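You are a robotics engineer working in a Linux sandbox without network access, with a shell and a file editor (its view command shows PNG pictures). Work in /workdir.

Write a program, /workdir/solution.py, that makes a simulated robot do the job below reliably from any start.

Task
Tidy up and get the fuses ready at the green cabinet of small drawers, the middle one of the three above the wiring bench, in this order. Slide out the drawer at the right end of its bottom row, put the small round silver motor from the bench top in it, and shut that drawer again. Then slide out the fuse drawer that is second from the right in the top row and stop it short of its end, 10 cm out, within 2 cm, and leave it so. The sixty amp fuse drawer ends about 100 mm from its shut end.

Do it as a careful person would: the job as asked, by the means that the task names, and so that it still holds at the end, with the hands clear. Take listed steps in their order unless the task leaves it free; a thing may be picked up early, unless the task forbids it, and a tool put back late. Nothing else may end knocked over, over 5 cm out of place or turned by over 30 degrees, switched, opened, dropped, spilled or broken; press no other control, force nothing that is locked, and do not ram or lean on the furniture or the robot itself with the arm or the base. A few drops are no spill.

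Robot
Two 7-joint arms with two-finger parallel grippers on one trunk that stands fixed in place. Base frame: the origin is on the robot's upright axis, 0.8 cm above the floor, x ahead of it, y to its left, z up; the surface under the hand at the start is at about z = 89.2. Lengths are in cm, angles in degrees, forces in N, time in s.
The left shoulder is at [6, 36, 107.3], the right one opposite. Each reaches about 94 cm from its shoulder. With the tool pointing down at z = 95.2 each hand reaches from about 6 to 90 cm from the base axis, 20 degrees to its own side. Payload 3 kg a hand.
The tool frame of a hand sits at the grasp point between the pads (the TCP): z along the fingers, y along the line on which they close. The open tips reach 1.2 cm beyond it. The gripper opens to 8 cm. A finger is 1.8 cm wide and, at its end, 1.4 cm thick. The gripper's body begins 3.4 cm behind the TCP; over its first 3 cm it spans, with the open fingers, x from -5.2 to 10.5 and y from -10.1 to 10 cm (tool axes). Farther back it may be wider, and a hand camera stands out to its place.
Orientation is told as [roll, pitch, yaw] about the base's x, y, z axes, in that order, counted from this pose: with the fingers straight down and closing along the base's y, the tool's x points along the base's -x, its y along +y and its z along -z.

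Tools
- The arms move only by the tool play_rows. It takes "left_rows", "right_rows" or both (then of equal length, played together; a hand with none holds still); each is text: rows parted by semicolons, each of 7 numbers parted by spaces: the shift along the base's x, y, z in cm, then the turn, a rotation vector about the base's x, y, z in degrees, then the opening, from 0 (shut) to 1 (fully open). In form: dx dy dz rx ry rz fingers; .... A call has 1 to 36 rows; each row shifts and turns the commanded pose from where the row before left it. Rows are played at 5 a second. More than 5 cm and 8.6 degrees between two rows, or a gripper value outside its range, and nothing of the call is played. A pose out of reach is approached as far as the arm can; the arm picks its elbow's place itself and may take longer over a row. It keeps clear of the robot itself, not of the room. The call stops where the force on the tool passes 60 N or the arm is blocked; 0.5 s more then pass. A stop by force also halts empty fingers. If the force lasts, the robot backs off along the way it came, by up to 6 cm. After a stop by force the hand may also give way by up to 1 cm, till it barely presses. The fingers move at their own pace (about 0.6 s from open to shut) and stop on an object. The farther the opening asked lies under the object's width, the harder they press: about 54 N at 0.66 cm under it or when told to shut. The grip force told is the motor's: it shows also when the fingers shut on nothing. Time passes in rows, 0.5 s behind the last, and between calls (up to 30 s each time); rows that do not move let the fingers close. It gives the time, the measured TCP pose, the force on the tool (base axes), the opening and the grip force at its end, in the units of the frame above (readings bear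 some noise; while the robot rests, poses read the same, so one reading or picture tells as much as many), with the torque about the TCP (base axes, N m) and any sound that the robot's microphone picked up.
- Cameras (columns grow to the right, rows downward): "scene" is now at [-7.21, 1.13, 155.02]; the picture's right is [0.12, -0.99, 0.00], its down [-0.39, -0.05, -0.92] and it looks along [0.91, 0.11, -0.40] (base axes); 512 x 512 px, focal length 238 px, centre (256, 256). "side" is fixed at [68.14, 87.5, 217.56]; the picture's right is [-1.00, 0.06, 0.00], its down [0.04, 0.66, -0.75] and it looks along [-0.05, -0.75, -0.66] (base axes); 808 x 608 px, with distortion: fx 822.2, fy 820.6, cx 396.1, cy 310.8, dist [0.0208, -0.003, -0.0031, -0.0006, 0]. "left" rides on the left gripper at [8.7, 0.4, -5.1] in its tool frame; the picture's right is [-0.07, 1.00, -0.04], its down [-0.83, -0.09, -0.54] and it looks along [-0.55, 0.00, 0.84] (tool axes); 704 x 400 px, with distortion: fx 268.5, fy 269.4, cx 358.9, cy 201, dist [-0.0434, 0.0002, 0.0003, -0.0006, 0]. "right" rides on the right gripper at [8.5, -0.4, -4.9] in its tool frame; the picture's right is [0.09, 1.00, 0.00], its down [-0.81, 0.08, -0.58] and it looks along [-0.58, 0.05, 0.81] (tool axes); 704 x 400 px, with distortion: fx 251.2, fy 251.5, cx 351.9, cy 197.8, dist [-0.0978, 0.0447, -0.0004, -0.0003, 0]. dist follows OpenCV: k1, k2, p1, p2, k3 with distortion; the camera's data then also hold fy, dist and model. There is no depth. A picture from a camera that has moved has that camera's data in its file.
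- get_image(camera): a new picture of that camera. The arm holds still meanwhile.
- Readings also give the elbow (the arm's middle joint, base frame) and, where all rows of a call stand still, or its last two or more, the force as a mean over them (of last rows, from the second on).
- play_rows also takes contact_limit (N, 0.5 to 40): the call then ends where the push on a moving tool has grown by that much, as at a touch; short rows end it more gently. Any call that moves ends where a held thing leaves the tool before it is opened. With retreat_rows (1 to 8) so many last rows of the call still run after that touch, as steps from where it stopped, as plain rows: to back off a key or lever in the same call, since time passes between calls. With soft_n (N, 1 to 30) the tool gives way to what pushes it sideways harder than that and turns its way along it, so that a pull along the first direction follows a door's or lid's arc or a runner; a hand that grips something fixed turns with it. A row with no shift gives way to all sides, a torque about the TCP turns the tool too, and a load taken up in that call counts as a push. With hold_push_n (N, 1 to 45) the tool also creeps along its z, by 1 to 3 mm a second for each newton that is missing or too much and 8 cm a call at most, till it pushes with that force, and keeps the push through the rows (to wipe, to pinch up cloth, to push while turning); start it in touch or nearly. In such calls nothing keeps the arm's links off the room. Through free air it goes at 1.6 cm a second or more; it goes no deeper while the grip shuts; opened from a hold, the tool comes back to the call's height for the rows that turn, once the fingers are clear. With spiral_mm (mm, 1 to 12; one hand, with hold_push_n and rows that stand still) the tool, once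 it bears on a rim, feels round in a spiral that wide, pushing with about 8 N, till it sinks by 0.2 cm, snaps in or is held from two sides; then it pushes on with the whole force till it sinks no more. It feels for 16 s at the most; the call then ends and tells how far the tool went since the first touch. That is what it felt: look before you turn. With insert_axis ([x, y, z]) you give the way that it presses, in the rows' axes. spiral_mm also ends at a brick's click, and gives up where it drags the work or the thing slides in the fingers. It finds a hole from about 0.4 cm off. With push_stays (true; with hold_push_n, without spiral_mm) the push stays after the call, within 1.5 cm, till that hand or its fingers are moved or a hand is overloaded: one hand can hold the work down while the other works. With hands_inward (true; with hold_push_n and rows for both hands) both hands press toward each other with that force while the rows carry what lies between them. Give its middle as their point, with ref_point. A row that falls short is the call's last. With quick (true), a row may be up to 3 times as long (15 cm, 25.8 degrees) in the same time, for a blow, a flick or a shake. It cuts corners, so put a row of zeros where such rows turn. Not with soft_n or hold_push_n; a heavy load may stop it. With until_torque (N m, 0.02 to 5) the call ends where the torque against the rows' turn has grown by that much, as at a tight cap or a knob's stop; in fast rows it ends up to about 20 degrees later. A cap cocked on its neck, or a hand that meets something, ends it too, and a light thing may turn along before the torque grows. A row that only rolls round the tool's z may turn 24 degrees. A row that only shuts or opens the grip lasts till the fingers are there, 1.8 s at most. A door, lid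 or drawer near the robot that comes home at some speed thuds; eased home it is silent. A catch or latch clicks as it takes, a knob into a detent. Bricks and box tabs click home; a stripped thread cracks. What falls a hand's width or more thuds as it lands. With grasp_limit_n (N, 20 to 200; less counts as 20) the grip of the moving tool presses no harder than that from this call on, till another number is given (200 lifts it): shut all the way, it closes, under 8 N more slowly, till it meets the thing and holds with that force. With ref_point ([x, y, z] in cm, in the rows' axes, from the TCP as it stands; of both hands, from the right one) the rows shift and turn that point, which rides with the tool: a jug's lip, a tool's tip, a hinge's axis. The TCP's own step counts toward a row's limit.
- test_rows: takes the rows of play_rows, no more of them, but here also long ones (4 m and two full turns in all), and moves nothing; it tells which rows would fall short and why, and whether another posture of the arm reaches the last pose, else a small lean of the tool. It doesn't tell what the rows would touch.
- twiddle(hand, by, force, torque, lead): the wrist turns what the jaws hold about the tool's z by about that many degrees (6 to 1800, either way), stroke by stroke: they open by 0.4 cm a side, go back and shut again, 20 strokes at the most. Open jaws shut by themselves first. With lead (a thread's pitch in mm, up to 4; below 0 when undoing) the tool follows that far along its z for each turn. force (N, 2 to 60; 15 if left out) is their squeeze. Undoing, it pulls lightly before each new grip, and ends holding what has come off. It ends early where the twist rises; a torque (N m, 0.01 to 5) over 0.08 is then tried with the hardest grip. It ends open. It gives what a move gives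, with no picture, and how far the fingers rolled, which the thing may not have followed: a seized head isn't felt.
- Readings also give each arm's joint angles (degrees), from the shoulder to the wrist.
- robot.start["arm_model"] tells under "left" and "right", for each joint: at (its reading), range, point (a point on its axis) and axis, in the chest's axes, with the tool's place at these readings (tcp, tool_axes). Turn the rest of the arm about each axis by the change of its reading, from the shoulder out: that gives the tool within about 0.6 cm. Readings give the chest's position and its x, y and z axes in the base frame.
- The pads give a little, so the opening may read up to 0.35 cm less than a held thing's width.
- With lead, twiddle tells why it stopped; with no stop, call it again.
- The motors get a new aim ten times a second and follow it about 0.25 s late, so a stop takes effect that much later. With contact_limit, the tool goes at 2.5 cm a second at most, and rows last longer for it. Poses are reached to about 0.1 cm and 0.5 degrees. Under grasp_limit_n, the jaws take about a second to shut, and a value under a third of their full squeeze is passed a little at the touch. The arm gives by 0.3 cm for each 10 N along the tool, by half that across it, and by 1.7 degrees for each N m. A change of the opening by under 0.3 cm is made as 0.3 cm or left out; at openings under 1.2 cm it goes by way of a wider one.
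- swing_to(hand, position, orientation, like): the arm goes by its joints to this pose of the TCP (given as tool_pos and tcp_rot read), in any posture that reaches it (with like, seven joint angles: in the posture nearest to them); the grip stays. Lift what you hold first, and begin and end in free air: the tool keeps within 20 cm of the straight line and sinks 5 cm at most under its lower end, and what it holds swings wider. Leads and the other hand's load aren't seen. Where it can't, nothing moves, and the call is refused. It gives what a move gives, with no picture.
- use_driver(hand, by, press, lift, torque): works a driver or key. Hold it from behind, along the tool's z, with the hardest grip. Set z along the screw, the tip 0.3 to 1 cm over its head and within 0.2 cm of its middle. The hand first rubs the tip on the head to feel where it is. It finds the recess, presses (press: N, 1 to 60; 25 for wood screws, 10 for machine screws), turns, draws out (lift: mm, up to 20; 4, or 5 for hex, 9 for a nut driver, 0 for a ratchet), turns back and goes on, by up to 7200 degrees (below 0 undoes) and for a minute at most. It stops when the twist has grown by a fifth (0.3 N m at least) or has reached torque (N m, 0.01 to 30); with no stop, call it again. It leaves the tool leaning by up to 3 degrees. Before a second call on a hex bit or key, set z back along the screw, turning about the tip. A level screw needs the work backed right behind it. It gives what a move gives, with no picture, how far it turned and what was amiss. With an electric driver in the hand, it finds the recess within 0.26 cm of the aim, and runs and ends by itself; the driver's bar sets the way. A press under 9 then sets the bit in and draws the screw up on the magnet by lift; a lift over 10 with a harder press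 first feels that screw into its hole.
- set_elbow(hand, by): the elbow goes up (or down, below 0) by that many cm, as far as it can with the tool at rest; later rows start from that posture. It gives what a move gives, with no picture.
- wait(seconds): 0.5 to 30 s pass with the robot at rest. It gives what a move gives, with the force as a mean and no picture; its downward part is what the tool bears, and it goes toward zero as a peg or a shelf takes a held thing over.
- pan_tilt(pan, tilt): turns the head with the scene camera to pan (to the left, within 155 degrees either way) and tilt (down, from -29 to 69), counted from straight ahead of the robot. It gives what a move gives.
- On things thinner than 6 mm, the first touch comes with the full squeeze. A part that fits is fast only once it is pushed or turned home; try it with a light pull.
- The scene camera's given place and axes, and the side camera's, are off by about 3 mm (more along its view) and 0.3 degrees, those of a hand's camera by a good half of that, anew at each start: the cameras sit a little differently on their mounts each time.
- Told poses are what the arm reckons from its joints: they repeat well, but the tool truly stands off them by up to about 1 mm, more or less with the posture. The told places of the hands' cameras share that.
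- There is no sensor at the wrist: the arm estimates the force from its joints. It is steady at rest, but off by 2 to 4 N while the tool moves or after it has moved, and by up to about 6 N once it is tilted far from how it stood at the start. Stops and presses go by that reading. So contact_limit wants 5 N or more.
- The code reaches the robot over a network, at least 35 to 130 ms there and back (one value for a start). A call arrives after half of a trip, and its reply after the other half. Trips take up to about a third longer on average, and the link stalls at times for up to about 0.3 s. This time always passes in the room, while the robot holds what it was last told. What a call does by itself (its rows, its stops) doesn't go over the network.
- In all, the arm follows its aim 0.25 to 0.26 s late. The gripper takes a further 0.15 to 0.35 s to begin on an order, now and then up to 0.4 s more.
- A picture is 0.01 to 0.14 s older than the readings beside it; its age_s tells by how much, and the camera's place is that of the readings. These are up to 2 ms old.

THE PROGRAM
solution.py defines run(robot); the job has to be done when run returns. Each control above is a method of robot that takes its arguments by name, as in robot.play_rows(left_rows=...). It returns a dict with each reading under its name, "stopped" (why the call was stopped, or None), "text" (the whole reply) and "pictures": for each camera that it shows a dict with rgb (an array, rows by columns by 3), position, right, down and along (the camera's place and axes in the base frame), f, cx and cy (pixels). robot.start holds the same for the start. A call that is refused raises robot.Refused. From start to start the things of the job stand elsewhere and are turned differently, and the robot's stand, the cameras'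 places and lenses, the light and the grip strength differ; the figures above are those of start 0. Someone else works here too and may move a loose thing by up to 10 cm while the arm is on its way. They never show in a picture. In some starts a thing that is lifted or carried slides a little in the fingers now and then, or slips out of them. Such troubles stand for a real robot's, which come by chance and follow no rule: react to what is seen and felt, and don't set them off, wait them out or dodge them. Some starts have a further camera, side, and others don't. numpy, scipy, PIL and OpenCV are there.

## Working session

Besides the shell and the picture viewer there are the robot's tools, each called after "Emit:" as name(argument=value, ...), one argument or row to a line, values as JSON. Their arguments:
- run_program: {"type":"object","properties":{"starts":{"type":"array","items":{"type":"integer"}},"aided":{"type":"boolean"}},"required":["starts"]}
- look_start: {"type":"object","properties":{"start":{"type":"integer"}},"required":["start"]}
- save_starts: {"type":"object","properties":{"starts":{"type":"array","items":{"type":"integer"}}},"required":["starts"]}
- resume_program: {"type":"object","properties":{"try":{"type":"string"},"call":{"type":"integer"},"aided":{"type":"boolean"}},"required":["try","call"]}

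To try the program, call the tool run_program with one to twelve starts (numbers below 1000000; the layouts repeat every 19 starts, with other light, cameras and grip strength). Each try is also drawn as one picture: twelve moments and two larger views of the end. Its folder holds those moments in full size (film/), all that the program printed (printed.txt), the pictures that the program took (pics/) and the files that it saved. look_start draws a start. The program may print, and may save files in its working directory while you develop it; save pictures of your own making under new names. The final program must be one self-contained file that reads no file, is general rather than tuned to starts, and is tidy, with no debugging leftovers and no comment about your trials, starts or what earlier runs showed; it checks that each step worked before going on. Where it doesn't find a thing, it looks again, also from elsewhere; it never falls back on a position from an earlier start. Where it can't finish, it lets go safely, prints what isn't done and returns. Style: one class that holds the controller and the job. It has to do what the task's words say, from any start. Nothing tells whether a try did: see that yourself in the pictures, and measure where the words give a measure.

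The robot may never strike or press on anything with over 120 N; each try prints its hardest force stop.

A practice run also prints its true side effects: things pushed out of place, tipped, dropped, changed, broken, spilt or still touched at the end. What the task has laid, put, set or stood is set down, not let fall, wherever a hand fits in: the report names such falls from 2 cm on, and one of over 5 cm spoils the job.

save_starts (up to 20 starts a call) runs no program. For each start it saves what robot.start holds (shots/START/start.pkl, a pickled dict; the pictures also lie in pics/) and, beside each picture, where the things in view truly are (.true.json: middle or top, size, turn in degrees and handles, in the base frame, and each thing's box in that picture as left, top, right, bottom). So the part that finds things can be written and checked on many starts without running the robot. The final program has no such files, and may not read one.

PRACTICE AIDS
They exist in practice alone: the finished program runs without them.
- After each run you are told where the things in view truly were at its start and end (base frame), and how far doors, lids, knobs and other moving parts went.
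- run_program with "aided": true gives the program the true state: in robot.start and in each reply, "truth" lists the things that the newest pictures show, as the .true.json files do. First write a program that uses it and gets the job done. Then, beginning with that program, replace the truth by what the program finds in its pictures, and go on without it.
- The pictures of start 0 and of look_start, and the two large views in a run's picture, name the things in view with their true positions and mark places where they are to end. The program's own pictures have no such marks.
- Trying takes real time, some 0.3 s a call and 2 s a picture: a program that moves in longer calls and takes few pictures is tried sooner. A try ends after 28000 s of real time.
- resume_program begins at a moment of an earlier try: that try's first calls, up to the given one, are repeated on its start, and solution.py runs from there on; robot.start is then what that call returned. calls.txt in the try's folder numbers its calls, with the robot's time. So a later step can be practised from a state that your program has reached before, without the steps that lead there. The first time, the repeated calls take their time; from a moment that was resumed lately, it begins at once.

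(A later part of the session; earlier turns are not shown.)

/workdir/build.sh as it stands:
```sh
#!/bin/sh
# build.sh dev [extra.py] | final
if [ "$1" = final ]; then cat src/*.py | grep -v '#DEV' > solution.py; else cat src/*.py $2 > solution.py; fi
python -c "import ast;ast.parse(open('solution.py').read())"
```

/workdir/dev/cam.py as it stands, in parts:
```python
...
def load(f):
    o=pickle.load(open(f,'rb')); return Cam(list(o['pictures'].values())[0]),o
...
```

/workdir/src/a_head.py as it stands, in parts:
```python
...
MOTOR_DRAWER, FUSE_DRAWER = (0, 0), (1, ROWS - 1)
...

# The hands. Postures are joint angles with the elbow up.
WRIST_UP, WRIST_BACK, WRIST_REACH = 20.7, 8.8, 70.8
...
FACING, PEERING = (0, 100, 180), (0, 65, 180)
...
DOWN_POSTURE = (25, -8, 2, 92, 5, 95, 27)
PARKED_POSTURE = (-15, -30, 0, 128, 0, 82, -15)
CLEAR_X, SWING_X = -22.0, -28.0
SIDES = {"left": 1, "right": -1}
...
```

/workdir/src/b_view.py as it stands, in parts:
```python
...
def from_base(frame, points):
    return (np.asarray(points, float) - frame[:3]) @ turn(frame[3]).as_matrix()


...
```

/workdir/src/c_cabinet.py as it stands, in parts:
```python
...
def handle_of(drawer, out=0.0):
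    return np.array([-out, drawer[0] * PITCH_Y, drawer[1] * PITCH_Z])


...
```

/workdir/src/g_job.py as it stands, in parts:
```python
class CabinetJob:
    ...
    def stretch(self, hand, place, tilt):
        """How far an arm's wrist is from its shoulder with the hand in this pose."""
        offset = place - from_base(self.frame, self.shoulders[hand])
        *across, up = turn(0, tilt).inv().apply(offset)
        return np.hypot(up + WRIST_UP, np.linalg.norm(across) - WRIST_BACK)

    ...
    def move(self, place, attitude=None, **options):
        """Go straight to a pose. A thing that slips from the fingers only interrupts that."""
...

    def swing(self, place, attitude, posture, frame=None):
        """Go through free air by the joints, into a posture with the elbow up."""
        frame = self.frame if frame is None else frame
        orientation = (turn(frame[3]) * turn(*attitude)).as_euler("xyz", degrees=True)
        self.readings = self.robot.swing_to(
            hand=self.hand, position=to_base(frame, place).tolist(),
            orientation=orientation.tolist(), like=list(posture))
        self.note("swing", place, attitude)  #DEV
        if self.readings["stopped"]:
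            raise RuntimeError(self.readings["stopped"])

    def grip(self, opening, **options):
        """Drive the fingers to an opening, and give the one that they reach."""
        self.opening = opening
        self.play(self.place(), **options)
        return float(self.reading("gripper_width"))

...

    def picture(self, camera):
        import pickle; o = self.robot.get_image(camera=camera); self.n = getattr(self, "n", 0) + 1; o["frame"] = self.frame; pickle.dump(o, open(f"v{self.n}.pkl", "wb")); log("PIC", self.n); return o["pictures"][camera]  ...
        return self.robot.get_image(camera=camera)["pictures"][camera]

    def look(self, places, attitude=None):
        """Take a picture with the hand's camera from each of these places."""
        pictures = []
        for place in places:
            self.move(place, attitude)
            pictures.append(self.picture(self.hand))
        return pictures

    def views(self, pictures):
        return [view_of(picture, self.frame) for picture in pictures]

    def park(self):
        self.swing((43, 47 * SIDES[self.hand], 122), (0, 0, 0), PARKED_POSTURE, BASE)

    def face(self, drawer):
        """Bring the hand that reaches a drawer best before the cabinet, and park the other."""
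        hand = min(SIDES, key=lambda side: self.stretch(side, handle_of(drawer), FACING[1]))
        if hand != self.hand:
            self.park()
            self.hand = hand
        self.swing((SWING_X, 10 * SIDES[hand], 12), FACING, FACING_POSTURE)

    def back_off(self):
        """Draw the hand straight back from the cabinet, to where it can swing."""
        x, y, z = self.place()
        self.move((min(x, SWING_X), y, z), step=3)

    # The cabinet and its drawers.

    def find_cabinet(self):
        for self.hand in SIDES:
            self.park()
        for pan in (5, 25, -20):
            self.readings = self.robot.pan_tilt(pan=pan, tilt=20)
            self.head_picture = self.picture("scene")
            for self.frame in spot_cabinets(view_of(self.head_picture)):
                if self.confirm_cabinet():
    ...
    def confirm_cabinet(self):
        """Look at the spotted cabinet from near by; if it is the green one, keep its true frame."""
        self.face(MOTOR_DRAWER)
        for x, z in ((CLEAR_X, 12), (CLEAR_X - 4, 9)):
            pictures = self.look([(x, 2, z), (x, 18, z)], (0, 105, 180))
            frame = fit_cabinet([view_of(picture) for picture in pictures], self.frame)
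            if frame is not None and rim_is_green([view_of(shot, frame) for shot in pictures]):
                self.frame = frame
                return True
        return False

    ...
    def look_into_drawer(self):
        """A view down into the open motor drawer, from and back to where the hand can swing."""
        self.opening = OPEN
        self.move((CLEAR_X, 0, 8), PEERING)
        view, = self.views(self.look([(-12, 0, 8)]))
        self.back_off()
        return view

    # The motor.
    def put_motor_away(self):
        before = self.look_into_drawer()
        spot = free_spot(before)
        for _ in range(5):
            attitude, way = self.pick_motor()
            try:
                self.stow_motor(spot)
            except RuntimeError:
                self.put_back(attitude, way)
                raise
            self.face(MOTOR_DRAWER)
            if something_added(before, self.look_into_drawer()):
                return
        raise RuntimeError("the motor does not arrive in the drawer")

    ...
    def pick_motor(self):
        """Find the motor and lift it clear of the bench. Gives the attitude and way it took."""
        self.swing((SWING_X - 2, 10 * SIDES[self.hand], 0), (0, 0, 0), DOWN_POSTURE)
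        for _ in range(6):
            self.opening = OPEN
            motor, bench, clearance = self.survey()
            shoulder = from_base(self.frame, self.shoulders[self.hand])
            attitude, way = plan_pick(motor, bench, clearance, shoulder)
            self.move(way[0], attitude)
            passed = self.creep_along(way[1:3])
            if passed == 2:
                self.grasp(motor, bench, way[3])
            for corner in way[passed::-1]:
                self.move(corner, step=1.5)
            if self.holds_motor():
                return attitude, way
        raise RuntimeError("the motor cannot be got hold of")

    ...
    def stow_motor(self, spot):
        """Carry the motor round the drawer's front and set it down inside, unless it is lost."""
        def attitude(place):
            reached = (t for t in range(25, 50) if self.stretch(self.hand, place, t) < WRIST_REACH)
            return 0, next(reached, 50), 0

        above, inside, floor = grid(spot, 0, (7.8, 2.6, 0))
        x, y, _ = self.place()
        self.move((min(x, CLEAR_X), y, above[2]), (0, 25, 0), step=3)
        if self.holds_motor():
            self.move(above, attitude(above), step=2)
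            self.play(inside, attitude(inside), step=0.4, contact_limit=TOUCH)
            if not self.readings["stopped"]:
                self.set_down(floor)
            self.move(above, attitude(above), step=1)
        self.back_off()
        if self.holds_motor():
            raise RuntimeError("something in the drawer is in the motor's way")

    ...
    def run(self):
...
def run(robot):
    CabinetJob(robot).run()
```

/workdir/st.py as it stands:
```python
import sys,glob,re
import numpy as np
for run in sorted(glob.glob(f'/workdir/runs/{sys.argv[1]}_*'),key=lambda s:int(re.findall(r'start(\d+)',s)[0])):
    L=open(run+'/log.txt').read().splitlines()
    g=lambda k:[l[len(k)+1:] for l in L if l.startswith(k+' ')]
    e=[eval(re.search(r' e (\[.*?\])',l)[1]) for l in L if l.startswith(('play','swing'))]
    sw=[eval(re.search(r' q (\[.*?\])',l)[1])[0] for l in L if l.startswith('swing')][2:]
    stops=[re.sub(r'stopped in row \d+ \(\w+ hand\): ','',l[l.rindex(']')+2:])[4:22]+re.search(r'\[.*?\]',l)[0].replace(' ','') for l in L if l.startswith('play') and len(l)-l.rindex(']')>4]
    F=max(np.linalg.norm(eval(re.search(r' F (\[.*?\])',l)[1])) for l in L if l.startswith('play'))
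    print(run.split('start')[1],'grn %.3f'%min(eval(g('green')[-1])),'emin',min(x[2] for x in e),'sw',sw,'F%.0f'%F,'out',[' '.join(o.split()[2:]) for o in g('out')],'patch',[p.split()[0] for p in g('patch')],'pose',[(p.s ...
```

Emit:
run_program(
  starts=[7,9,10,11],
)

```text
start 7: the program ran to its end; ended at 98 s after 55 calls; force stops 0; side effects: none; picture: runs/008_start7/film.png
truly, at the start (base frame, cm): small motor drawer middle [87.4, -12.8, 130.5], slid to 2.58 (shut 0.0, open 13.3); small motor middle [66.0, -6.1, 91.6], turned -107.0 degrees; sixty amp fuse drawer middle [91.0, -3.6, 149.1], slid to 0.0 (shut 0.0, open 13.3); iron end cap drawer middle [86.7, -43.9, 130.5], slid to 0.0 (shut 0.0, open 13.3); plastic coupling drawer middle [86.7, -43.9, 136.7], slid to 0.0 (shut 0.0, open 13.3); brass tee drawer middle [86.7, -43.9, 142.9], slid to -0.0 (shut 0.0, open 13.3); tap washer drawer middle [85.7, -53.3, 130.5], slid to 0.0 (shut 0.0, open 13.3); plastic end cap drawer middle [85.7, -53.3, 136.7], slid to 0.0 (shut 0.0, open 13.3); coil winder crank middle [44.4, -20.3, 102.0], turned to 0.0 degrees (shut 0.0, open 360.0); brass coupling drawer middle [85.7, -53.3, 142.9], slid to 0.0 (shut 0.0, open 13.3); copper elbow drawer middle [86.7, -43.9, 149.1], slid to 0.0 (shut 0.0, open 13.3); copper tee drawer middle [85.7, -53.3, 149.1], slid to -0.0 (shut 0.0, open 13.3); thread tape drawer middle [84.7, -62.8, 130.5], slid to 0.0 (shut 0.0, open 13.3); copper lug drawer middle [94.0, 24.8, 130.5], slid to 0.0 (shut 0.0, open 13.3); iron elbow drawer middle [84.7, -62.8, 136.7], slid to 0.0 (shut 0.0, open 13.3); terminal strip drawer middle [94.0, 24.8, 136.7], slid to 0.0 (shut 0.0, open 13.3)
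truly, at the end (base frame, cm): small motor drawer middle [77.1, -11.7, 130.5], slid to 12.92 (shut 0.0, open 13.3); small motor middle [74.5, -11.5, 130.4], turned -109.0 degrees; small motor drawer compartment top [78.3, -11.9, 128.9], turned -96.0 degrees; sixty amp fuse drawer middle [91.0, -3.6, 149.1], slid to 0.0 (shut 0.0, open 13.3); heat-shrink sleeve middle [42.9, 62.6, 95.1], slid to 0.0 (shut 0.0, open 8.6); wire splice middle [42.4, 58.3, 93.2], turned -96.0 degrees; supply connector middle [42.7, 24.2, 91.8], turned -91.0 degrees; coil winder crank middle [44.4, -20.3, 102.0], turned to 0.0 degrees (shut 0.0, open 360.0); heat gun switch middle [72.8, 52.1, 96.7], turned to -0.0 degrees (shut 0.0, open 50.0); heat gun middle [66.9, 51.7, 93.1], turned -96.0 degrees; dial knob drawer middle [90.0, -13.1, 136.7], slid to 0.0 (shut 0.0, open 13.3); relay drawer middle [90.0, -13.1, 142.9], slid to 0.0 (shut 0.0, open 13.3); ferrite ring drawer middle [91.0, -3.6, 136.7], slid to 0.0 (shut 0.0, open 13.3); capacitor drawer middle [91.0, -3.6, 142.9], slid to 0.0 (shut 0.0, open 13.3); yellow wire nut drawer middle [90.0, -13.1, 149.1], slid to 0.0 (shut 0.0, open 13.3); pilot lamp drawer middle [91.0, -3.6, 130.5], slid to 0.0 (shut 0.0, open 13.3)
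truly, parts that move: small motor drawer slides from 0 (shut) to 133 (open) mm: 25.8 at the start, 25.7 to 129.2 on the way, 129.2 at the end; sixty amp fuse drawer slides from 0 (shut) to 133 (open) mm: 0 at the start, 0 to 0 on the way, 0 at the end; iron end cap drawer slides from 0 (shut) to 133 (open) mm: 0 at the start, 0 to 0 on the way, 0 at the end; plastic coupling drawer slides from 0 (shut) to 133 (open) mm: 0 at the start, 0 to 0 on the way, 0 at the end; brass tee drawer slides from 0 (shut) to 133 (open) mm: -0 at the start, -0 to -0 on the way, -0 at the end; tap washer drawer slides from 0 (shut) to 133 (open) mm: 0 at the start, 0 to 0 on the way, 0 at the end; plastic end cap drawer slides from 0 (shut) to 133 (open) mm: 0 at the start, 0 to 0 on the way, 0 at the end; coil winder crank turns from 0 (shut) to 360 (open) degrees: 0 at the start, 0 to 0 on the way, 0 at the end
Stopped: it found no way there; nothing moved. Not done: put the motor in it, shut the motor drawer, slide out the fuse drawer

start 9: the program ran to its end; ended at 149 s after 91 calls; force stops 0; side effects: none; picture: runs/008_start9/film.png
truly, at the start (base frame, cm): small motor drawer middle [88.8, 4.7, 130.9], slid to 0.0 (shut 0.0, open 13.3); small motor middle [63.8, 11.9, 92.0], turned -84.0 degrees; sixty amp fuse drawer middle [89.8, 14.2, 149.5], slid to 0.0 (shut 0.0, open 13.3); tap washer drawer middle [84.7, -35.5, 130.9], slid to 0.0 (shut 0.0, open 13.3); thread tape drawer middle [83.8, -45.0, 130.9], slid to -0.0 (shut 0.0, open 13.3); plastic end cap drawer middle [84.7, -35.5, 137.1], slid to 0.0 (shut 0.0, open 13.3); iron elbow drawer middle [83.8, -45.0, 137.1], slid to 0.0 (shut 0.0, open 13.3); iron end cap drawer middle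 [85.7, -26.1, 130.9], slid to 0.0 (shut 0.0, open 13.3); brass coupling drawer middle [84.7, -35.5, 143.3], slid to 0.0 (shut 0.0, open 13.3); brass end cap drawer middle [83.8, -45.0, 143.3], slid to 0.0 (shut 0.0, open 13.3); plastic coupling drawer middle [85.7, -26.1, 137.1], slid to 0.0 (shut 0.0, open 13.3); flare nut drawer middle [82.8, -54.5, 130.9], slid to 0.0 (shut 0.0, open 13.3); iron tee drawer middle [82.8, -54.5, 137.1], slid to -0.0 (shut 0.0, open 13.3); brass tee drawer middle [85.7, -26.1, 143.3], slid to 0.0 (shut 0.0, open 13.3); terminal strip middle [88.8, 42.8, 136.1], turned -106.0 degrees; copper tee drawer middle [84.7, -35.5, 149.5], slid to 0.0 (shut 0.0, open 13.3)
truly, at the end (base frame, cm): small motor drawer middle [88.8, 4.7, 130.9], slid to -0.0 (shut 0.0, open 13.3); small motor middle [85.8, 5.1, 130.8], turned -84.0 degrees; sixty amp fuse drawer middle [79.7, 15.2, 149.5], slid to 10.16 (shut 0.0, open 13.3); water jug middle [28.6, -35.6, 97.9], turned -156.0 degrees; red charger clamp middle [42.6, -56.9, 92.1], turned -96.0 degrees; yellow wire nut drawer middle [88.8, 4.7, 149.5], slid to 0.0 (shut 0.0, open 13.3); capacitor drawer middle [89.8, 14.2, 143.3], slid to 0.0 (shut 0.0, open 13.3); relay drawer middle [88.8, 4.7, 143.3], slid to 0.0 (shut 0.0, open 13.3); relay middle [90.0, 4.4, 142.9], turned 51.0 degrees; ferrite ring drawer middle [89.8, 14.2, 137.1], slid to 0.0 (shut 0.0, open 13.3); forty amp fuse drawer middle [90.7, 23.6, 149.5], slid to 0.0 (shut 0.0, open 13.3); dial knob drawer middle [88.8, 4.7, 137.1], slid to 0.0 (shut 0.0, open 13.3); grey wire nut drawer middle [90.7, 23.6, 143.3], slid to 0.0 (shut 0.0, open 13.3); dial knob middle [90.1, 6.7, 136.4], turned 28.0 degrees; mower battery middle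 [28.5, -67.6, 98.9], turned -96.0 degrees; red charger clamp lead middle [55.6, -55.8, 90.8]
truly, parts that move: small motor drawer slides from 0 (shut) to 133 (open) mm: 0 at the start, 0 to 132.2 on the way, -0 at the end; sixty amp fuse drawer slides from 0 (shut) to 133 (open) mm: 0 at the start, 0 to 101.6 on the way, 101.6 at the end; tap washer drawer slides from 0 (shut) to 133 (open) mm: 0 at the start, 0 to 0 on the way, 0 at the end; thread tape drawer slides from 0 (shut) to 133 (open) mm: -0 at the start, -0 to -0 on the way, -0 at the end; plastic end cap drawer slides from 0 (shut) to 133 (open) mm: 0 at the start, 0 to 0 on the way, 0 at the end; iron elbow drawer slides from 0 (shut) to 133 (open) mm: 0 at the start, 0 to 0 on the way, 0 at the end; iron end cap drawer slides from 0 (shut) to 133 (open) mm: 0 at the start, 0 to 0 on the way, 0 at the end; brass coupling drawer slides from 0 (shut) to 133 (open) mm: 0 at the start, 0 to 0 on the way, 0 at the end
The fuse drawer stands 10.0 cm out.

start 10: the program ran to its end; ended at 97 s after 55 calls; force stops 0; side effects: none; picture: runs/008_start10/film.png
truly, at the start (base frame, cm): small motor drawer middle [85.5, -6.1, 130.5], slid to 2.54 (shut 0.0, open 13.3); small motor middle [63.6, -0.5, 91.7], turned -82.0 degrees; sixty amp fuse drawer middle [88.7, 3.2, 149.1], slid to 0.0 (shut 0.0, open 13.3); iron end cap drawer middle [86.1, -37.1, 130.5], slid to 0.0 (shut 0.0, open 13.3); plastic coupling drawer middle [86.1, -37.1, 136.7], slid to 0.0 (shut 0.0, open 13.3); tap washer drawer middle [85.5, -46.6, 130.5], slid to 0.0 (shut 0.0, open 13.3); plastic end cap drawer middle [85.5, -46.6, 136.7], slid to 0.0 (shut 0.0, open 13.3); brass tee drawer middle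 [86.1, -37.1, 142.9], slid to 0.0 (shut 0.0, open 13.3); brass coupling drawer middle [85.5, -46.6, 142.9], slid to 0.0 (shut 0.0, open 13.3); copper lug drawer middle [90.4, 31.7, 130.5], slid to 0.0 (shut 0.0, open 13.3); terminal strip drawer middle [90.4, 31.7, 136.7], slid to 0.0 (shut 0.0, open 13.3); thread tape drawer middle [85.0, -56.2, 130.5], slid to 0.0 (shut 0.0, open 13.3); copper elbow drawer middle [86.1, -37.1, 149.1], slid to 0.0 (shut 0.0, open 13.3); copper lug middle [91.5, 32.8, 129.4], turned 91.0 degrees; iron elbow drawer middle [85.0, -56.2, 136.7], slid to 0.0 (shut 0.0, open 13.3); terminal strip middle [91.8, 31.7, 135.8], turned 75.0 degrees
truly, at the end (base frame, cm): small motor drawer middle [74.9, -5.5, 130.5], slid to 13.16 (shut 0.0, open 13.3); small motor middle [72.5, -5.2, 130.5], turned -81.0 degrees; small motor drawer compartment top [76.2, -5.5, 128.9], turned -94.0 degrees; sixty amp fuse drawer middle [88.7, 3.2, 149.1], slid to 0.0 (shut 0.0, open 13.3); small motor middle [76.7, -5.2, 130.5], turned 13.0 degrees; supply connector middle [38.9, 32.5, 91.8], turned -95.0 degrees; heat-shrink sleeve middle [37.8, 67.3, 95.1], slid to 0.0 (shut 0.0, open 8.6); wire splice middle [37.5, 63.0, 93.3], turned -94.0 degrees; coil winder reset button middle [39.6, -15.3, 105.9], slid to -0.0 (shut 0.0, open 0.4); heat gun switch middle [68.1, 58.1, 96.7], turned to -0.0 degrees (shut 0.0, open 50.0); coil winder crank middle [42.9, -15.5, 102.1], turned to 0.0 degrees (shut 0.0, open 360.0); heat gun middle [62.2, 57.5, 93.1], turned -94.0 degrees; dial knob drawer middle [88.1, -6.3, 136.7], slid to 0.0 (shut 0.0, open 13.3); relay drawer middle [88.1, -6.3, 142.9], slid to 0.0 (shut 0.0, open 13.3); ferrite ring drawer middle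 [88.7, 3.2, 136.7], slid to 0.0 (shut 0.0, open 13.3); test fan rotor middle [39.2, 11.8, 98.1], turned to 0.0 degrees (shut 0.0, open 360.0)
truly, parts that move: small motor drawer slides from 0 (shut) to 133 (open) mm: 25.4 at the start, 23 to 131.8 on the way, 131.6 at the end; sixty amp fuse drawer slides from 0 (shut) to 133 (open) mm: 0 at the start, 0 to 0 on the way, 0 at the end; iron end cap drawer slides from 0 (shut) to 133 (open) mm: 0 at the start, 0 to 0 on the way, 0 at the end; plastic coupling drawer slides from 0 (shut) to 133 (open) mm: 0 at the start, 0 to 0 on the way, 0 at the end; tap washer drawer slides from 0 (shut) to 133 (open) mm: 0 at the start, 0 to 0 on the way, 0 at the end; plastic end cap drawer slides from 0 (shut) to 133 (open) mm: 0 at the start, 0 to 0 on the way, 0 at the end; brass tee drawer slides from 0 (shut) to 133 (open) mm: 0 at the start, 0 to 0 on the way, 0 at the end; brass coupling drawer slides from 0 (shut) to 133 (open) mm: 0 at the start, 0 to 0 on the way, 0 at the end
Stopped: it found no way there; nothing moved. Not done: put the motor in it, shut the motor drawer, slide out the fuse drawer

start 11: the program ran to its end; ended at 10 s after 6 calls; force stops 0; side effects: none; picture: runs/008_start11/film.png
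truly, at the start (base frame, cm): small motor drawer middle [86.8, -1.8, 131.2], slid to 2.52 (shut 0.0, open 13.3); small motor middle [62.4, 2.7, 92.2], turned -85.0 degrees; sixty amp fuse drawer middle [89.2, 7.8, 149.8], slid to 0.0 (shut 0.0, open 13.3); copper lug drawer middle [88.6, 36.4, 131.2], slid to 0.0 (shut 0.0, open 13.3); terminal strip drawer middle [88.6, 36.4, 137.4], slid to 0.0 (shut 0.0, open 13.3); heat sink drawer middle [88.8, 26.8, 131.2], slid to 0.0 (shut 0.0, open 13.3); iron end cap drawer middle [90.0, -32.6, 131.2], slid to 0.0 (shut 0.0, open 13.3); cable gland drawer middle [88.8, 26.8, 137.4], slid to 0.0 (shut 0.0, open 13.3); plastic coupling drawer middle [90.0, -32.6, 137.4], slid to 0.0 (shut 0.0, open 13.3); red wire nut drawer middle [88.6, 36.4, 143.6], slid to 0.0 (shut 0.0, open 13.3); plastic end cap drawer middle [90.2, -42.2, 137.4], slid to 0.0 (shut 0.0, open 13.3); blue wire nut drawer middle [88.8, 26.8, 143.6], slid to 0.0 (shut 0.0, open 13.3); brass tee drawer middle [90.0, -32.6, 143.6], slid to -0.0 (shut 0.0, open 13.3); copper elbow middle [87.6, -32.9, 149.1], turned 154.0 degrees; twenty amp fuse drawer middle [88.6, 36.4, 149.8], slid to 0.0 (shut 0.0, open 13.3); toggle switch drawer middle [89.0, 17.3, 131.2], slid to 0.0 (shut 0.0, open 13.3)
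truly, at the end (base frame, cm): small motor drawer middle [86.8, -1.8, 131.2], slid to 2.52 (shut 0.0, open 13.3); small motor middle [62.4, 2.7, 92.2], turned -85.0 degrees; sixty amp fuse drawer middle [89.2, 7.8, 149.8], slid to 0.0 (shut 0.0, open 13.3); water jug middle [34.1, -49.0, 98.3], turned -149.0 degrees; carburetor jet middle [50.0, -38.5, 92.8], turned -89.0 degrees; supply connector middle [33.9, 32.0, 92.5], turned -90.0 degrees; heat-shrink sleeve middle [33.2, 67.5, 95.8], slid to 0.0 (shut 0.0, open 8.6); heat gun switch middle [64.2, 60.8, 97.3], turned to -0.0 degrees (shut 0.0, open 50.0); wire splice middle [33.3, 63.2, 93.9], turned -89.0 degrees; coil winder reset button middle [41.8, -14.6, 106.5], slid to -0.0 (shut 0.0, open 0.4); heat gun middle [58.3, 59.7, 93.8], turned -89.0 degrees; red charger clamp middle [50.9, -68.5, 92.5], turned -89.0 degrees; coil winder crank middle [45.1, -14.6, 102.7], turned to 0.0 degrees (shut 0.0, open 360.0); supply connector lead middle [54.8, 23.9, 91.2]; bench power supply voltage dial middle [68.6, 28.9, 96.3], turned to 0.0 degrees (shut 0.0, open 180.0); ultrasonic bath start button middle [68.2, -46.6, 94.8], slid to -0.0 (shut 0.0, open 0.4)
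truly, parts that move: small motor drawer slides from 0 (shut) to 133 (open) mm: 25.2 at the start, 25.2 to 25.2 on the way, 25.2 at the end; sixty amp fuse drawer slides from 0 (shut) to 133 (open) mm: 0 at the start, 0 to 0 on the way, 0 at the end; copper lug drawer slides from 0 (shut) to 133 (open) mm: 0 at the start, 0 to 0 on the way, 0 at the end; terminal strip drawer slides from 0 (shut) to 133 (open) mm: 0 at the start, 0 to 0 on the way, 0 at the end; heat sink drawer slides from 0 (shut) to 133 (open) mm: 0 at the start, 0 to 0 on the way, 0 at the end; iron end cap drawer slides from 0 (shut) to 133 (open) mm: 0 at the start, 0 to 0 on the way, 0 at the end; cable gland drawer slides from 0 (shut) to 133 (open) mm: 0 at the start, 0 to 0 on the way, 0 at the end; plastic coupling drawer slides from 0 (shut) to 133 (open) mm: 0 at the start, 0 to 0 on the way, 0 at the end
Stopped: it found no way there; nothing moved. Not done: find the green cabinet, open the motor drawer, put the motor in it, shut the motor drawer, slide out the fuse drawer
```

```bash
cd /workdir && python st.py 008 2>&1 | cut -c1-600 | head -3; for s in 7 10; do tail -3 runs/008_start$s/log.txt | sed 's/, /,/g' | cut -c1-170; done; sed 's/, /,/g' runs/008_start11/log.txt | cut -c1-170; for s in 8 12 0; do echo $s; sed -n '3,8p;13,20p' runs/005_start$s/log.txt | sed -E 's/ +/ /g; s/err.* q / q /; s/, /,/g' | cut -c1-120; done
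```

```text
7 grn 0.060 emin 132 sw [26, 17] F3 out ['2.68 0.96', '12.92 0.97'] patch ['0.158'] pose ['0.97/0.86'] plan ['[-0,15,0.0] [-20,4.59,-18.5] -4.12 2.96 2'] still ['0.98 [0.08, 0.07]'] add [] ['force on the tool [-7.6,-0.03,1.08]']
9 grn 0.050 emin 132 sw [-14, 33, 29, -5, 30] F4 out ['-0.08 0.96', '13.0 0.98', '13.24 0.97', '-0.16 0.96', '-0.2 0.93', '10.04 0.94'] patch ['0.148'] pose ['0.95/0.85'] plan ['[0,15,0.0] [-20,4.61,-17.8] -4.0 2.43 2'] still ['0.97 [0.12, -0.05]'] add ['16.97'] ['force on the tool [-7.7,0.11,1.63]', 'force on the tool [-0.03,-0.06,-0.07]']
10 grn 0.060 emin 131 sw [27, 20] F7 out ['2.08 0.84', '13.04 0.95'] patch ['0.138'] pose ['0.93/0.89'] plan ['[-0,15,0.0] [-20,4.16,-18.85] -4.15 2.71 2'] still ['0.96 [0.38, 0.1]'] add [] ['force on the tool [-7.62,-0.08,0.61]']
play r 93.5 [-7.63,0.04,7.83] (0,32,0) err 0.06 F [-0.6,1.0,-0.5] w 3.24 q [20,24,5,48,-17,79,29] e [24,-28,132] 
play r 95.6 [-27.95,-0.03,7.78]  err 0.09 F [0.0,-0.3,-0.7] w 3.24 q [24,-13,9,97,-18,71,41] e [5,-34,139] 
play r 98.4 [-32.93,-0.0,7.79]  err 0.03 F [-0.6,1.0,0.1] w 3.24 q [25,-20,11,102,-17,73,44] e [2,-35,139] 
play r 92.7 [-7.63,0.08,7.73] (0,34,0) err 0.11 F [-0.3,-1.6,1.1] w 3.42 q [25,25,7,47,-21,78,33] e [24,-26,132] 
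play r 94.6 [-28.06,0.09,7.77]  err 0.07 F [0.1,-0.6,-0.1] w 3.42 q [28,-11,11,95,-21,71,46] e [6,-33,139] 
play r 97.2 [-33.02,0.07,7.78]  err 0.04 F [-0.5,-1.0,1.7] w 3.42 q [29,-17,13,100,-20,73,48] e [3,-35,139] 
swing l 1.8 [42.97,47.0,121.97] (0,0,0) err 0.04 F [2.3,-1.3,0.4] w 7.99 q [-14,-31,-1,127,0,83,-15] e [-3,33,138] 
swing r 3.8 [42.99,-47.03,121.99] (0,0,0) err 0.03 F [-1.2,-0.8,0.9] w 7.99 q [-14,-31,-1,127,0,83,-15] e [-3,-33,138] 
PIC 1
spot 0.655 [81.05,-1.57,131.4,2.0]
play r 9.6 [-44.61,-44.13,-9.4]  err 0.04 F [-0.4,-1.1,-1.3] w 7.99 q [-15,-39,-2,133,-1,86,-17] e [-7,-32,136] 
8
 right t6.6 [-35.47 -20.02 5.88] [ 6.91122712 45. 0. ]  q [4,-44,8,134,2,44,5] e 136 
 right t12.7 [-22.13 1.99 11.99] [ 6.91122712 105. -180. ]  q [-76,-76,53,114,-45,-29,-64] e 119 
 right t14.5 [-22.02 17.97 11.97] [ 6.91122712 105. -180. ]  q [-66,-61,70,95,-52,1,-69] e 125 
 right t16.3 [-1.155e+01 3.990e+00 -1.000e-02] [ 6.91122712 100. -180. ]  q [-89,-84,65,105,-34,-27,-61] e 114 
 right t19.0 [-11.72 -4. -0.04] [ 6.91122712 100. -180. ]  q [-86,-57,89,115,11,-32,-132] e 124 
 right t20.0 [-6.29 0.09 0.1 ] [ 6.91122712 90. -180. ]  q [-94,-50,97,101,0,-21,-130] e 127 
 right t30.6 [-13.63 -0.03 0.21] [ 6.91122712 90. -180. ]  q [-77,-50,85,117,-1,-22,-128] e 128 
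 right t31.6 [-19.01 -0.09 -0.07] [ 6.91122712 90. -180. ]  q [-65,-51,78,127,-1,-23,-128] e 128 
 right t33.0 [-18.98 0.1 8. ] [ 6.91122712 65. -180. ]  q [-41,-22,63,110,-9,18,-147] e 138 
 right t34.1 [-12.02 3.01 8.07] [ 6.91122712 65. -180. ]  q [-78,-20,99,93,-10,21,-145] e 136 
 right t35.1 [-12. -2.99 7.89] [ 6.91122712 65. -180. ]  q [-70,-14,90,100,-15,17,-147] e 138 
 right t36.6 [-25.03 -4.98 6.05] [ 6.91122712 45. -180. ]  q [-23,-27,44,113,8,42,-165] e 138 
 right t42.4 [-26.08 -5.13 1.88] [ 6.91122712 20. 0. ]  q [-63,-42,63,97,39,81,-5] e 133 
 right t44.0 [-30.1 -14.03 -7.94] [ 6.91122712 -12. 0. ]  q [-74,-30,74,98,27,102,-9] e 136 
12
 left t7.4 [-24.45 23.97 4.88] [ 2.29061004 45. 0. ]  q [0,-44,13,133,-1,46,15] e 135 
 left t13.8 [-21.86 18. 11.82] [ 2.29061004 105. 180. ]  q [-58,-67,43,143,-30,-32,-103] e 125 
 left t15.4 [-22.07 1.91 11.95] [ 2.29061004 105. 180. ]  q [-53,-71,54,128,-28,-9,-96] e 122 
 left t17.1 [-11.49 3.99 -0.02] [ 2.29061004 100. 180. ]  q [-72,-79,67,128,-21,-22,-87] e 117 
 left t18.3 [-11.58 -3.9 0.03] [ 2.29061004 100. 180. ]  q [-70,-76,70,118,-22,-10,-86] e 117 
 left t20.0 [-6.56 -0.05 0.03] [ 2.29061004 90. 180. ]  q [-74,-58,75,113,-30,-9,-93] e 126 
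 left t31.3 [-13.56 0.14 -0.03] [ 2.29061004 90. 180. ]  q [-60,-61,68,124,-33,-8,-92] e 125 
 left t32.3 [-1.896e+01 6.000e-02 -1.000e-02] [ 2.29061004 90. 180. ]  q [-49,-63,63,131,-34,-4,-92] e 125 
 left t33.7 [-19.03 -0.09 7.95] [ 2.29061004 65. 180. ]  q [-20,-26,50,112,-28,33,-124] e 138 
 left t34.8 [-12.09 3.04 8.08] [ 2.29061004 65. 180. ]  q [-29,-18,54,107,-33,29,-124] e 139 
 left t36.1 [-11.88 -3. 8. ] [ 2.29061004 65. 180. ]  q [-41,-9,75,97,-46,39,-115] e 139 
 left t37.7 [-25.05 5.01 5.92] [ 2.29061004 45. 180. ]  q [-4,-32,35,117,-7,51,-142] e 138 
 left t43.5 [-26.08 5.04 2.1 ] [ 2.29061004 20. 0. ]  q [-44,-44,54,103,32,83,11] e 133 
 left t45.3 [-30.14 21.95 -8.03] [ 2.29061004 -12. 0. ]  q [-42,-36,43,117,23,102,-2] e 136 
0
 right t6.7 [-31.99 -20.42 5.8 ] [-2.86240523 45. 0. ]  q [0,-44,13,133,-2,46,16] e 136 
 right t12.9 [-21.9 1.99 11.83] [ -2.86240523 105. -180. ]  q [-48,-39,62,108,-105,17,-41] e 134 
 right t14.8 [-21.99 17.97 11.99] [ -2.86240523 105. -180. ]  q [-67,-38,90,87,-79,30,-66] e 132 
 right t16.8 [-9.02 4.02 -0.01] [ -2.86240523 100. -180. ]  q [-84,-45,90,93,-108,14,-26] e 130 
 right t18.1 [-8.99 -3.78 0.03] [ -2.86240523 100. -180. ]  q [-80,-37,87,100,-130,17,-11] e 133 
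 right t19.8 [-3.97 -0.22 0. ] [ -2.86240523 90. -180. ]  q [-98,-42,95,86,-92,2,-45] e 130 
 right t33.0 [-13.8 0.12 0. ] [ -2.86240523 90. -180. ]  q [-72,-42,77,104,-103,3,-35] e 132 
 right t34.0 [-19.01 -0.02 0. ] [ -2.86240523 90. -180. ]  q [-60,-46,68,113,-100,1,-37] e 131 
 right t35.5 [-18.97 -0.06 7.95] [ -2.86240523 65. -180. ]  q [-22,-14,49,107,-41,31,-119] e 139 
 right t36.6 [-12.09 3.1 8.17] [ -2.86240523 65. -180. ]  q [-22,10,60,88,-66,45,-111] e 138 
 right t37.7 [-11.95 -3.1 7.9 ] [ -2.86240523 65. -180. ]  q [-32,-2,56,99,-51,30,-118] e 139 
 right t40.0 [-24.9 -4.98 5.95] [ -2.86240523 45. -180. ]  q [-14,-24,38,112,-7,46,-147] e 139 
 right t46.5 [-25.99 -5.02 2.01] [-2.86240523 20. 0. ]  q [-53,-34,61,99,26,77,10] e 136 
 right t48.1 [-30.05 -13.97 -7.9 ] [ -2.86240523 -12. 0. ]  q [-56,-22,63,103,21,98,6] e 138 
```

```bash
cd /workdir && grep -o '"age_s": [0-9.]*' runs/008_start{10,7,9}/pics/*right.json runs/008_start9/pics/*left.json | awk -F/ '{print $2,$4}' | awk '{a[$1]=a[$1]" "$NF} END{for(k in a)print k,a[k]}'; python - <<'E'
s=open('src/g_job.py').read()
a=s.index('    def swing('); b=s.index('    def grip(')
s=s[:a]+s[b:]
a=s.index('    def park('); b=s.index('    # The cabinet and its drawers')
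s=s[:a]+'''    def park(self):
        """Take the hand, which points down, out to its own side."""
        place = from_base(self.frame, (46, 50 * SIDES[self.hand], 126))
        self.move(place, (-self.frame[3], 0, 0))

    def back_off(self):
        """Draw the hand straight back from the cabinet, till it is clear of an open drawer."""
        x, y, z = self.place()
        self.move((min(x, CLEAR_X), y, z), step=3)

    def turn_hand(self, up):
        """Turn the hand up to face the cabinet with its camera on top, or down again.

        It is done with the arm across the body, where the wrist need not straighten out.
        """
        side = SIDES[self.hand]
        attitudes = [(0, 30, 0), (0, 80, 70 * side), FACING]
        self.back_off()
        for attitude in attitudes if up else attitudes[::-1]:
            self.move((CLEAR_X - 2, 2 - 6 * side, 8), attitude)

    def nearest_hand(self, drawer):
        return min(SIDES, key=lambda hand: self.stretch(hand, handle_of(drawer), FACING[1]))

'''+s[b:]
s=s.replace('''                    return
                self.park()
''','''                    return
                self.turn_hand(up=False)
                self.park()
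''')
s=s.replace('''        self.face(MOTOR_DRAWER)
        for x, z in''','''        self.hand = self.nearest_hand(MOTOR_DRAWER)
        self.turn_hand(up=True)
        for x, z in''')
s=s.replace("            self.face(MOTOR_DRAWER)\n","            self.turn_hand(up=True)\n")
s=s.replace("        self.swing((SWING_X - 2, 10 * SIDES[self.hand], 0), (0, 0, 0), DOWN_POSTURE)\n","")
s=s.replace("            attitude, way = self.pick_motor()\n","            self.turn_hand(up=False)\n            attitude, way = self.pick_motor()\n")
s=s.replace('''        self.back_off()
        self.face(FUSE_DRAWER)
''','''        hand = self.nearest_hand(FUSE_DRAWER)
        if hand != self.hand:
            self.turn_hand(up=False)
            self.park()
            self.hand = hand
            self.turn_hand(up=True)
''')
s=s.replace('''    def picture(self, camera):
''','''    def picture(self, camera):
        """A picture, taken once the robot has come to rest."""
        self.readings = self.robot.wait(seconds=0.5)
''')
s=s.replace("(7.8, 2.6, 0)","(7.8, 2.6, -0.5)").replace(", from and back to where the hand can swing","")
s=s.replace('''        view, = self.views(self.look([(-12, 0, 8)]))
        self.back_off()
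''','''        view, = self.views(self.look([(-12, 0, 8)]))
        self.back_off()
''')
open('src/g_job.py','w').write(s)
s=open('src/a_head.py').read()
s='\n'.join(l for l in s.split('\n') if '_POSTURE' not in l).replace(" Postures are joint angles with the elbow up.","").replace("CLEAR_X, SWING_X = -22.0, -28.0","CLEAR_X = -22.0")
open('src/a_head.py','w').write(s)
s=open('st.py').read()
s=s.replace("sw=[eval(re.search(r' q (\\[.*?\\])',l)[1])[0] for l in L if l.startswith('swing')][2:]","Q=np.array([eval(re.search(r' q (\\[.*?\\])',l)[1]) for l in L if l.startswith('play')]); sw=[int(x) for x in (Q[:,0].min(),Q[:,2].min(),Q[:,2].max(),Q[:,5].min())]; fr=np.array(eval(g('fit')[-1].split(' ',2)[2]))-TRUE[int(run.split('start')[1])%19]")
s=s.replace("'grn %.3f'","fr.round(1).tolist(),'grn %.3f'").replace("import numpy as np\n",'''import numpy as np,json
TRUE={}
for s in range(19):
    for f in glob.glob(f'/workdir/shots/{s}/**/*.true.json',recursive=True):
        t=json.load(open(f)); t=t['things'] if isinstance(t,dict) else t
        for a in t:
            if a['name']=='small motor drawer':
                ax=np.array(a['axis']); TRUE[s]=np.append(np.array(a['handles'][0])-ax*a['now'],np.degrees(np.arctan2(-ax[1],-ax[0])))
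''')
open('st.py','w').write(s)
E
grep -n "SWING\|swing" src/*.py; ./build.sh dev
```

```text
008_start10  0.11 0.107 0.134 0.131 0.113 0.134 0.136 0.112 0.122 0.11 0.11 0.125 0.105
008_start7  0.033 0.019 0.045 0.016 0.017 0.023 0.038 0.023 0.036 0.025 0.046 0.018 0.046
008_start9  0.017 0.037 0.041 0.019 0.034 0.029 0.039 0.034 0.016 0.034 0.039 0.02 0.026 0.027 0.029 0.038 0.024 0.041 0.026 0.027 0.046 0.036 0.031
```

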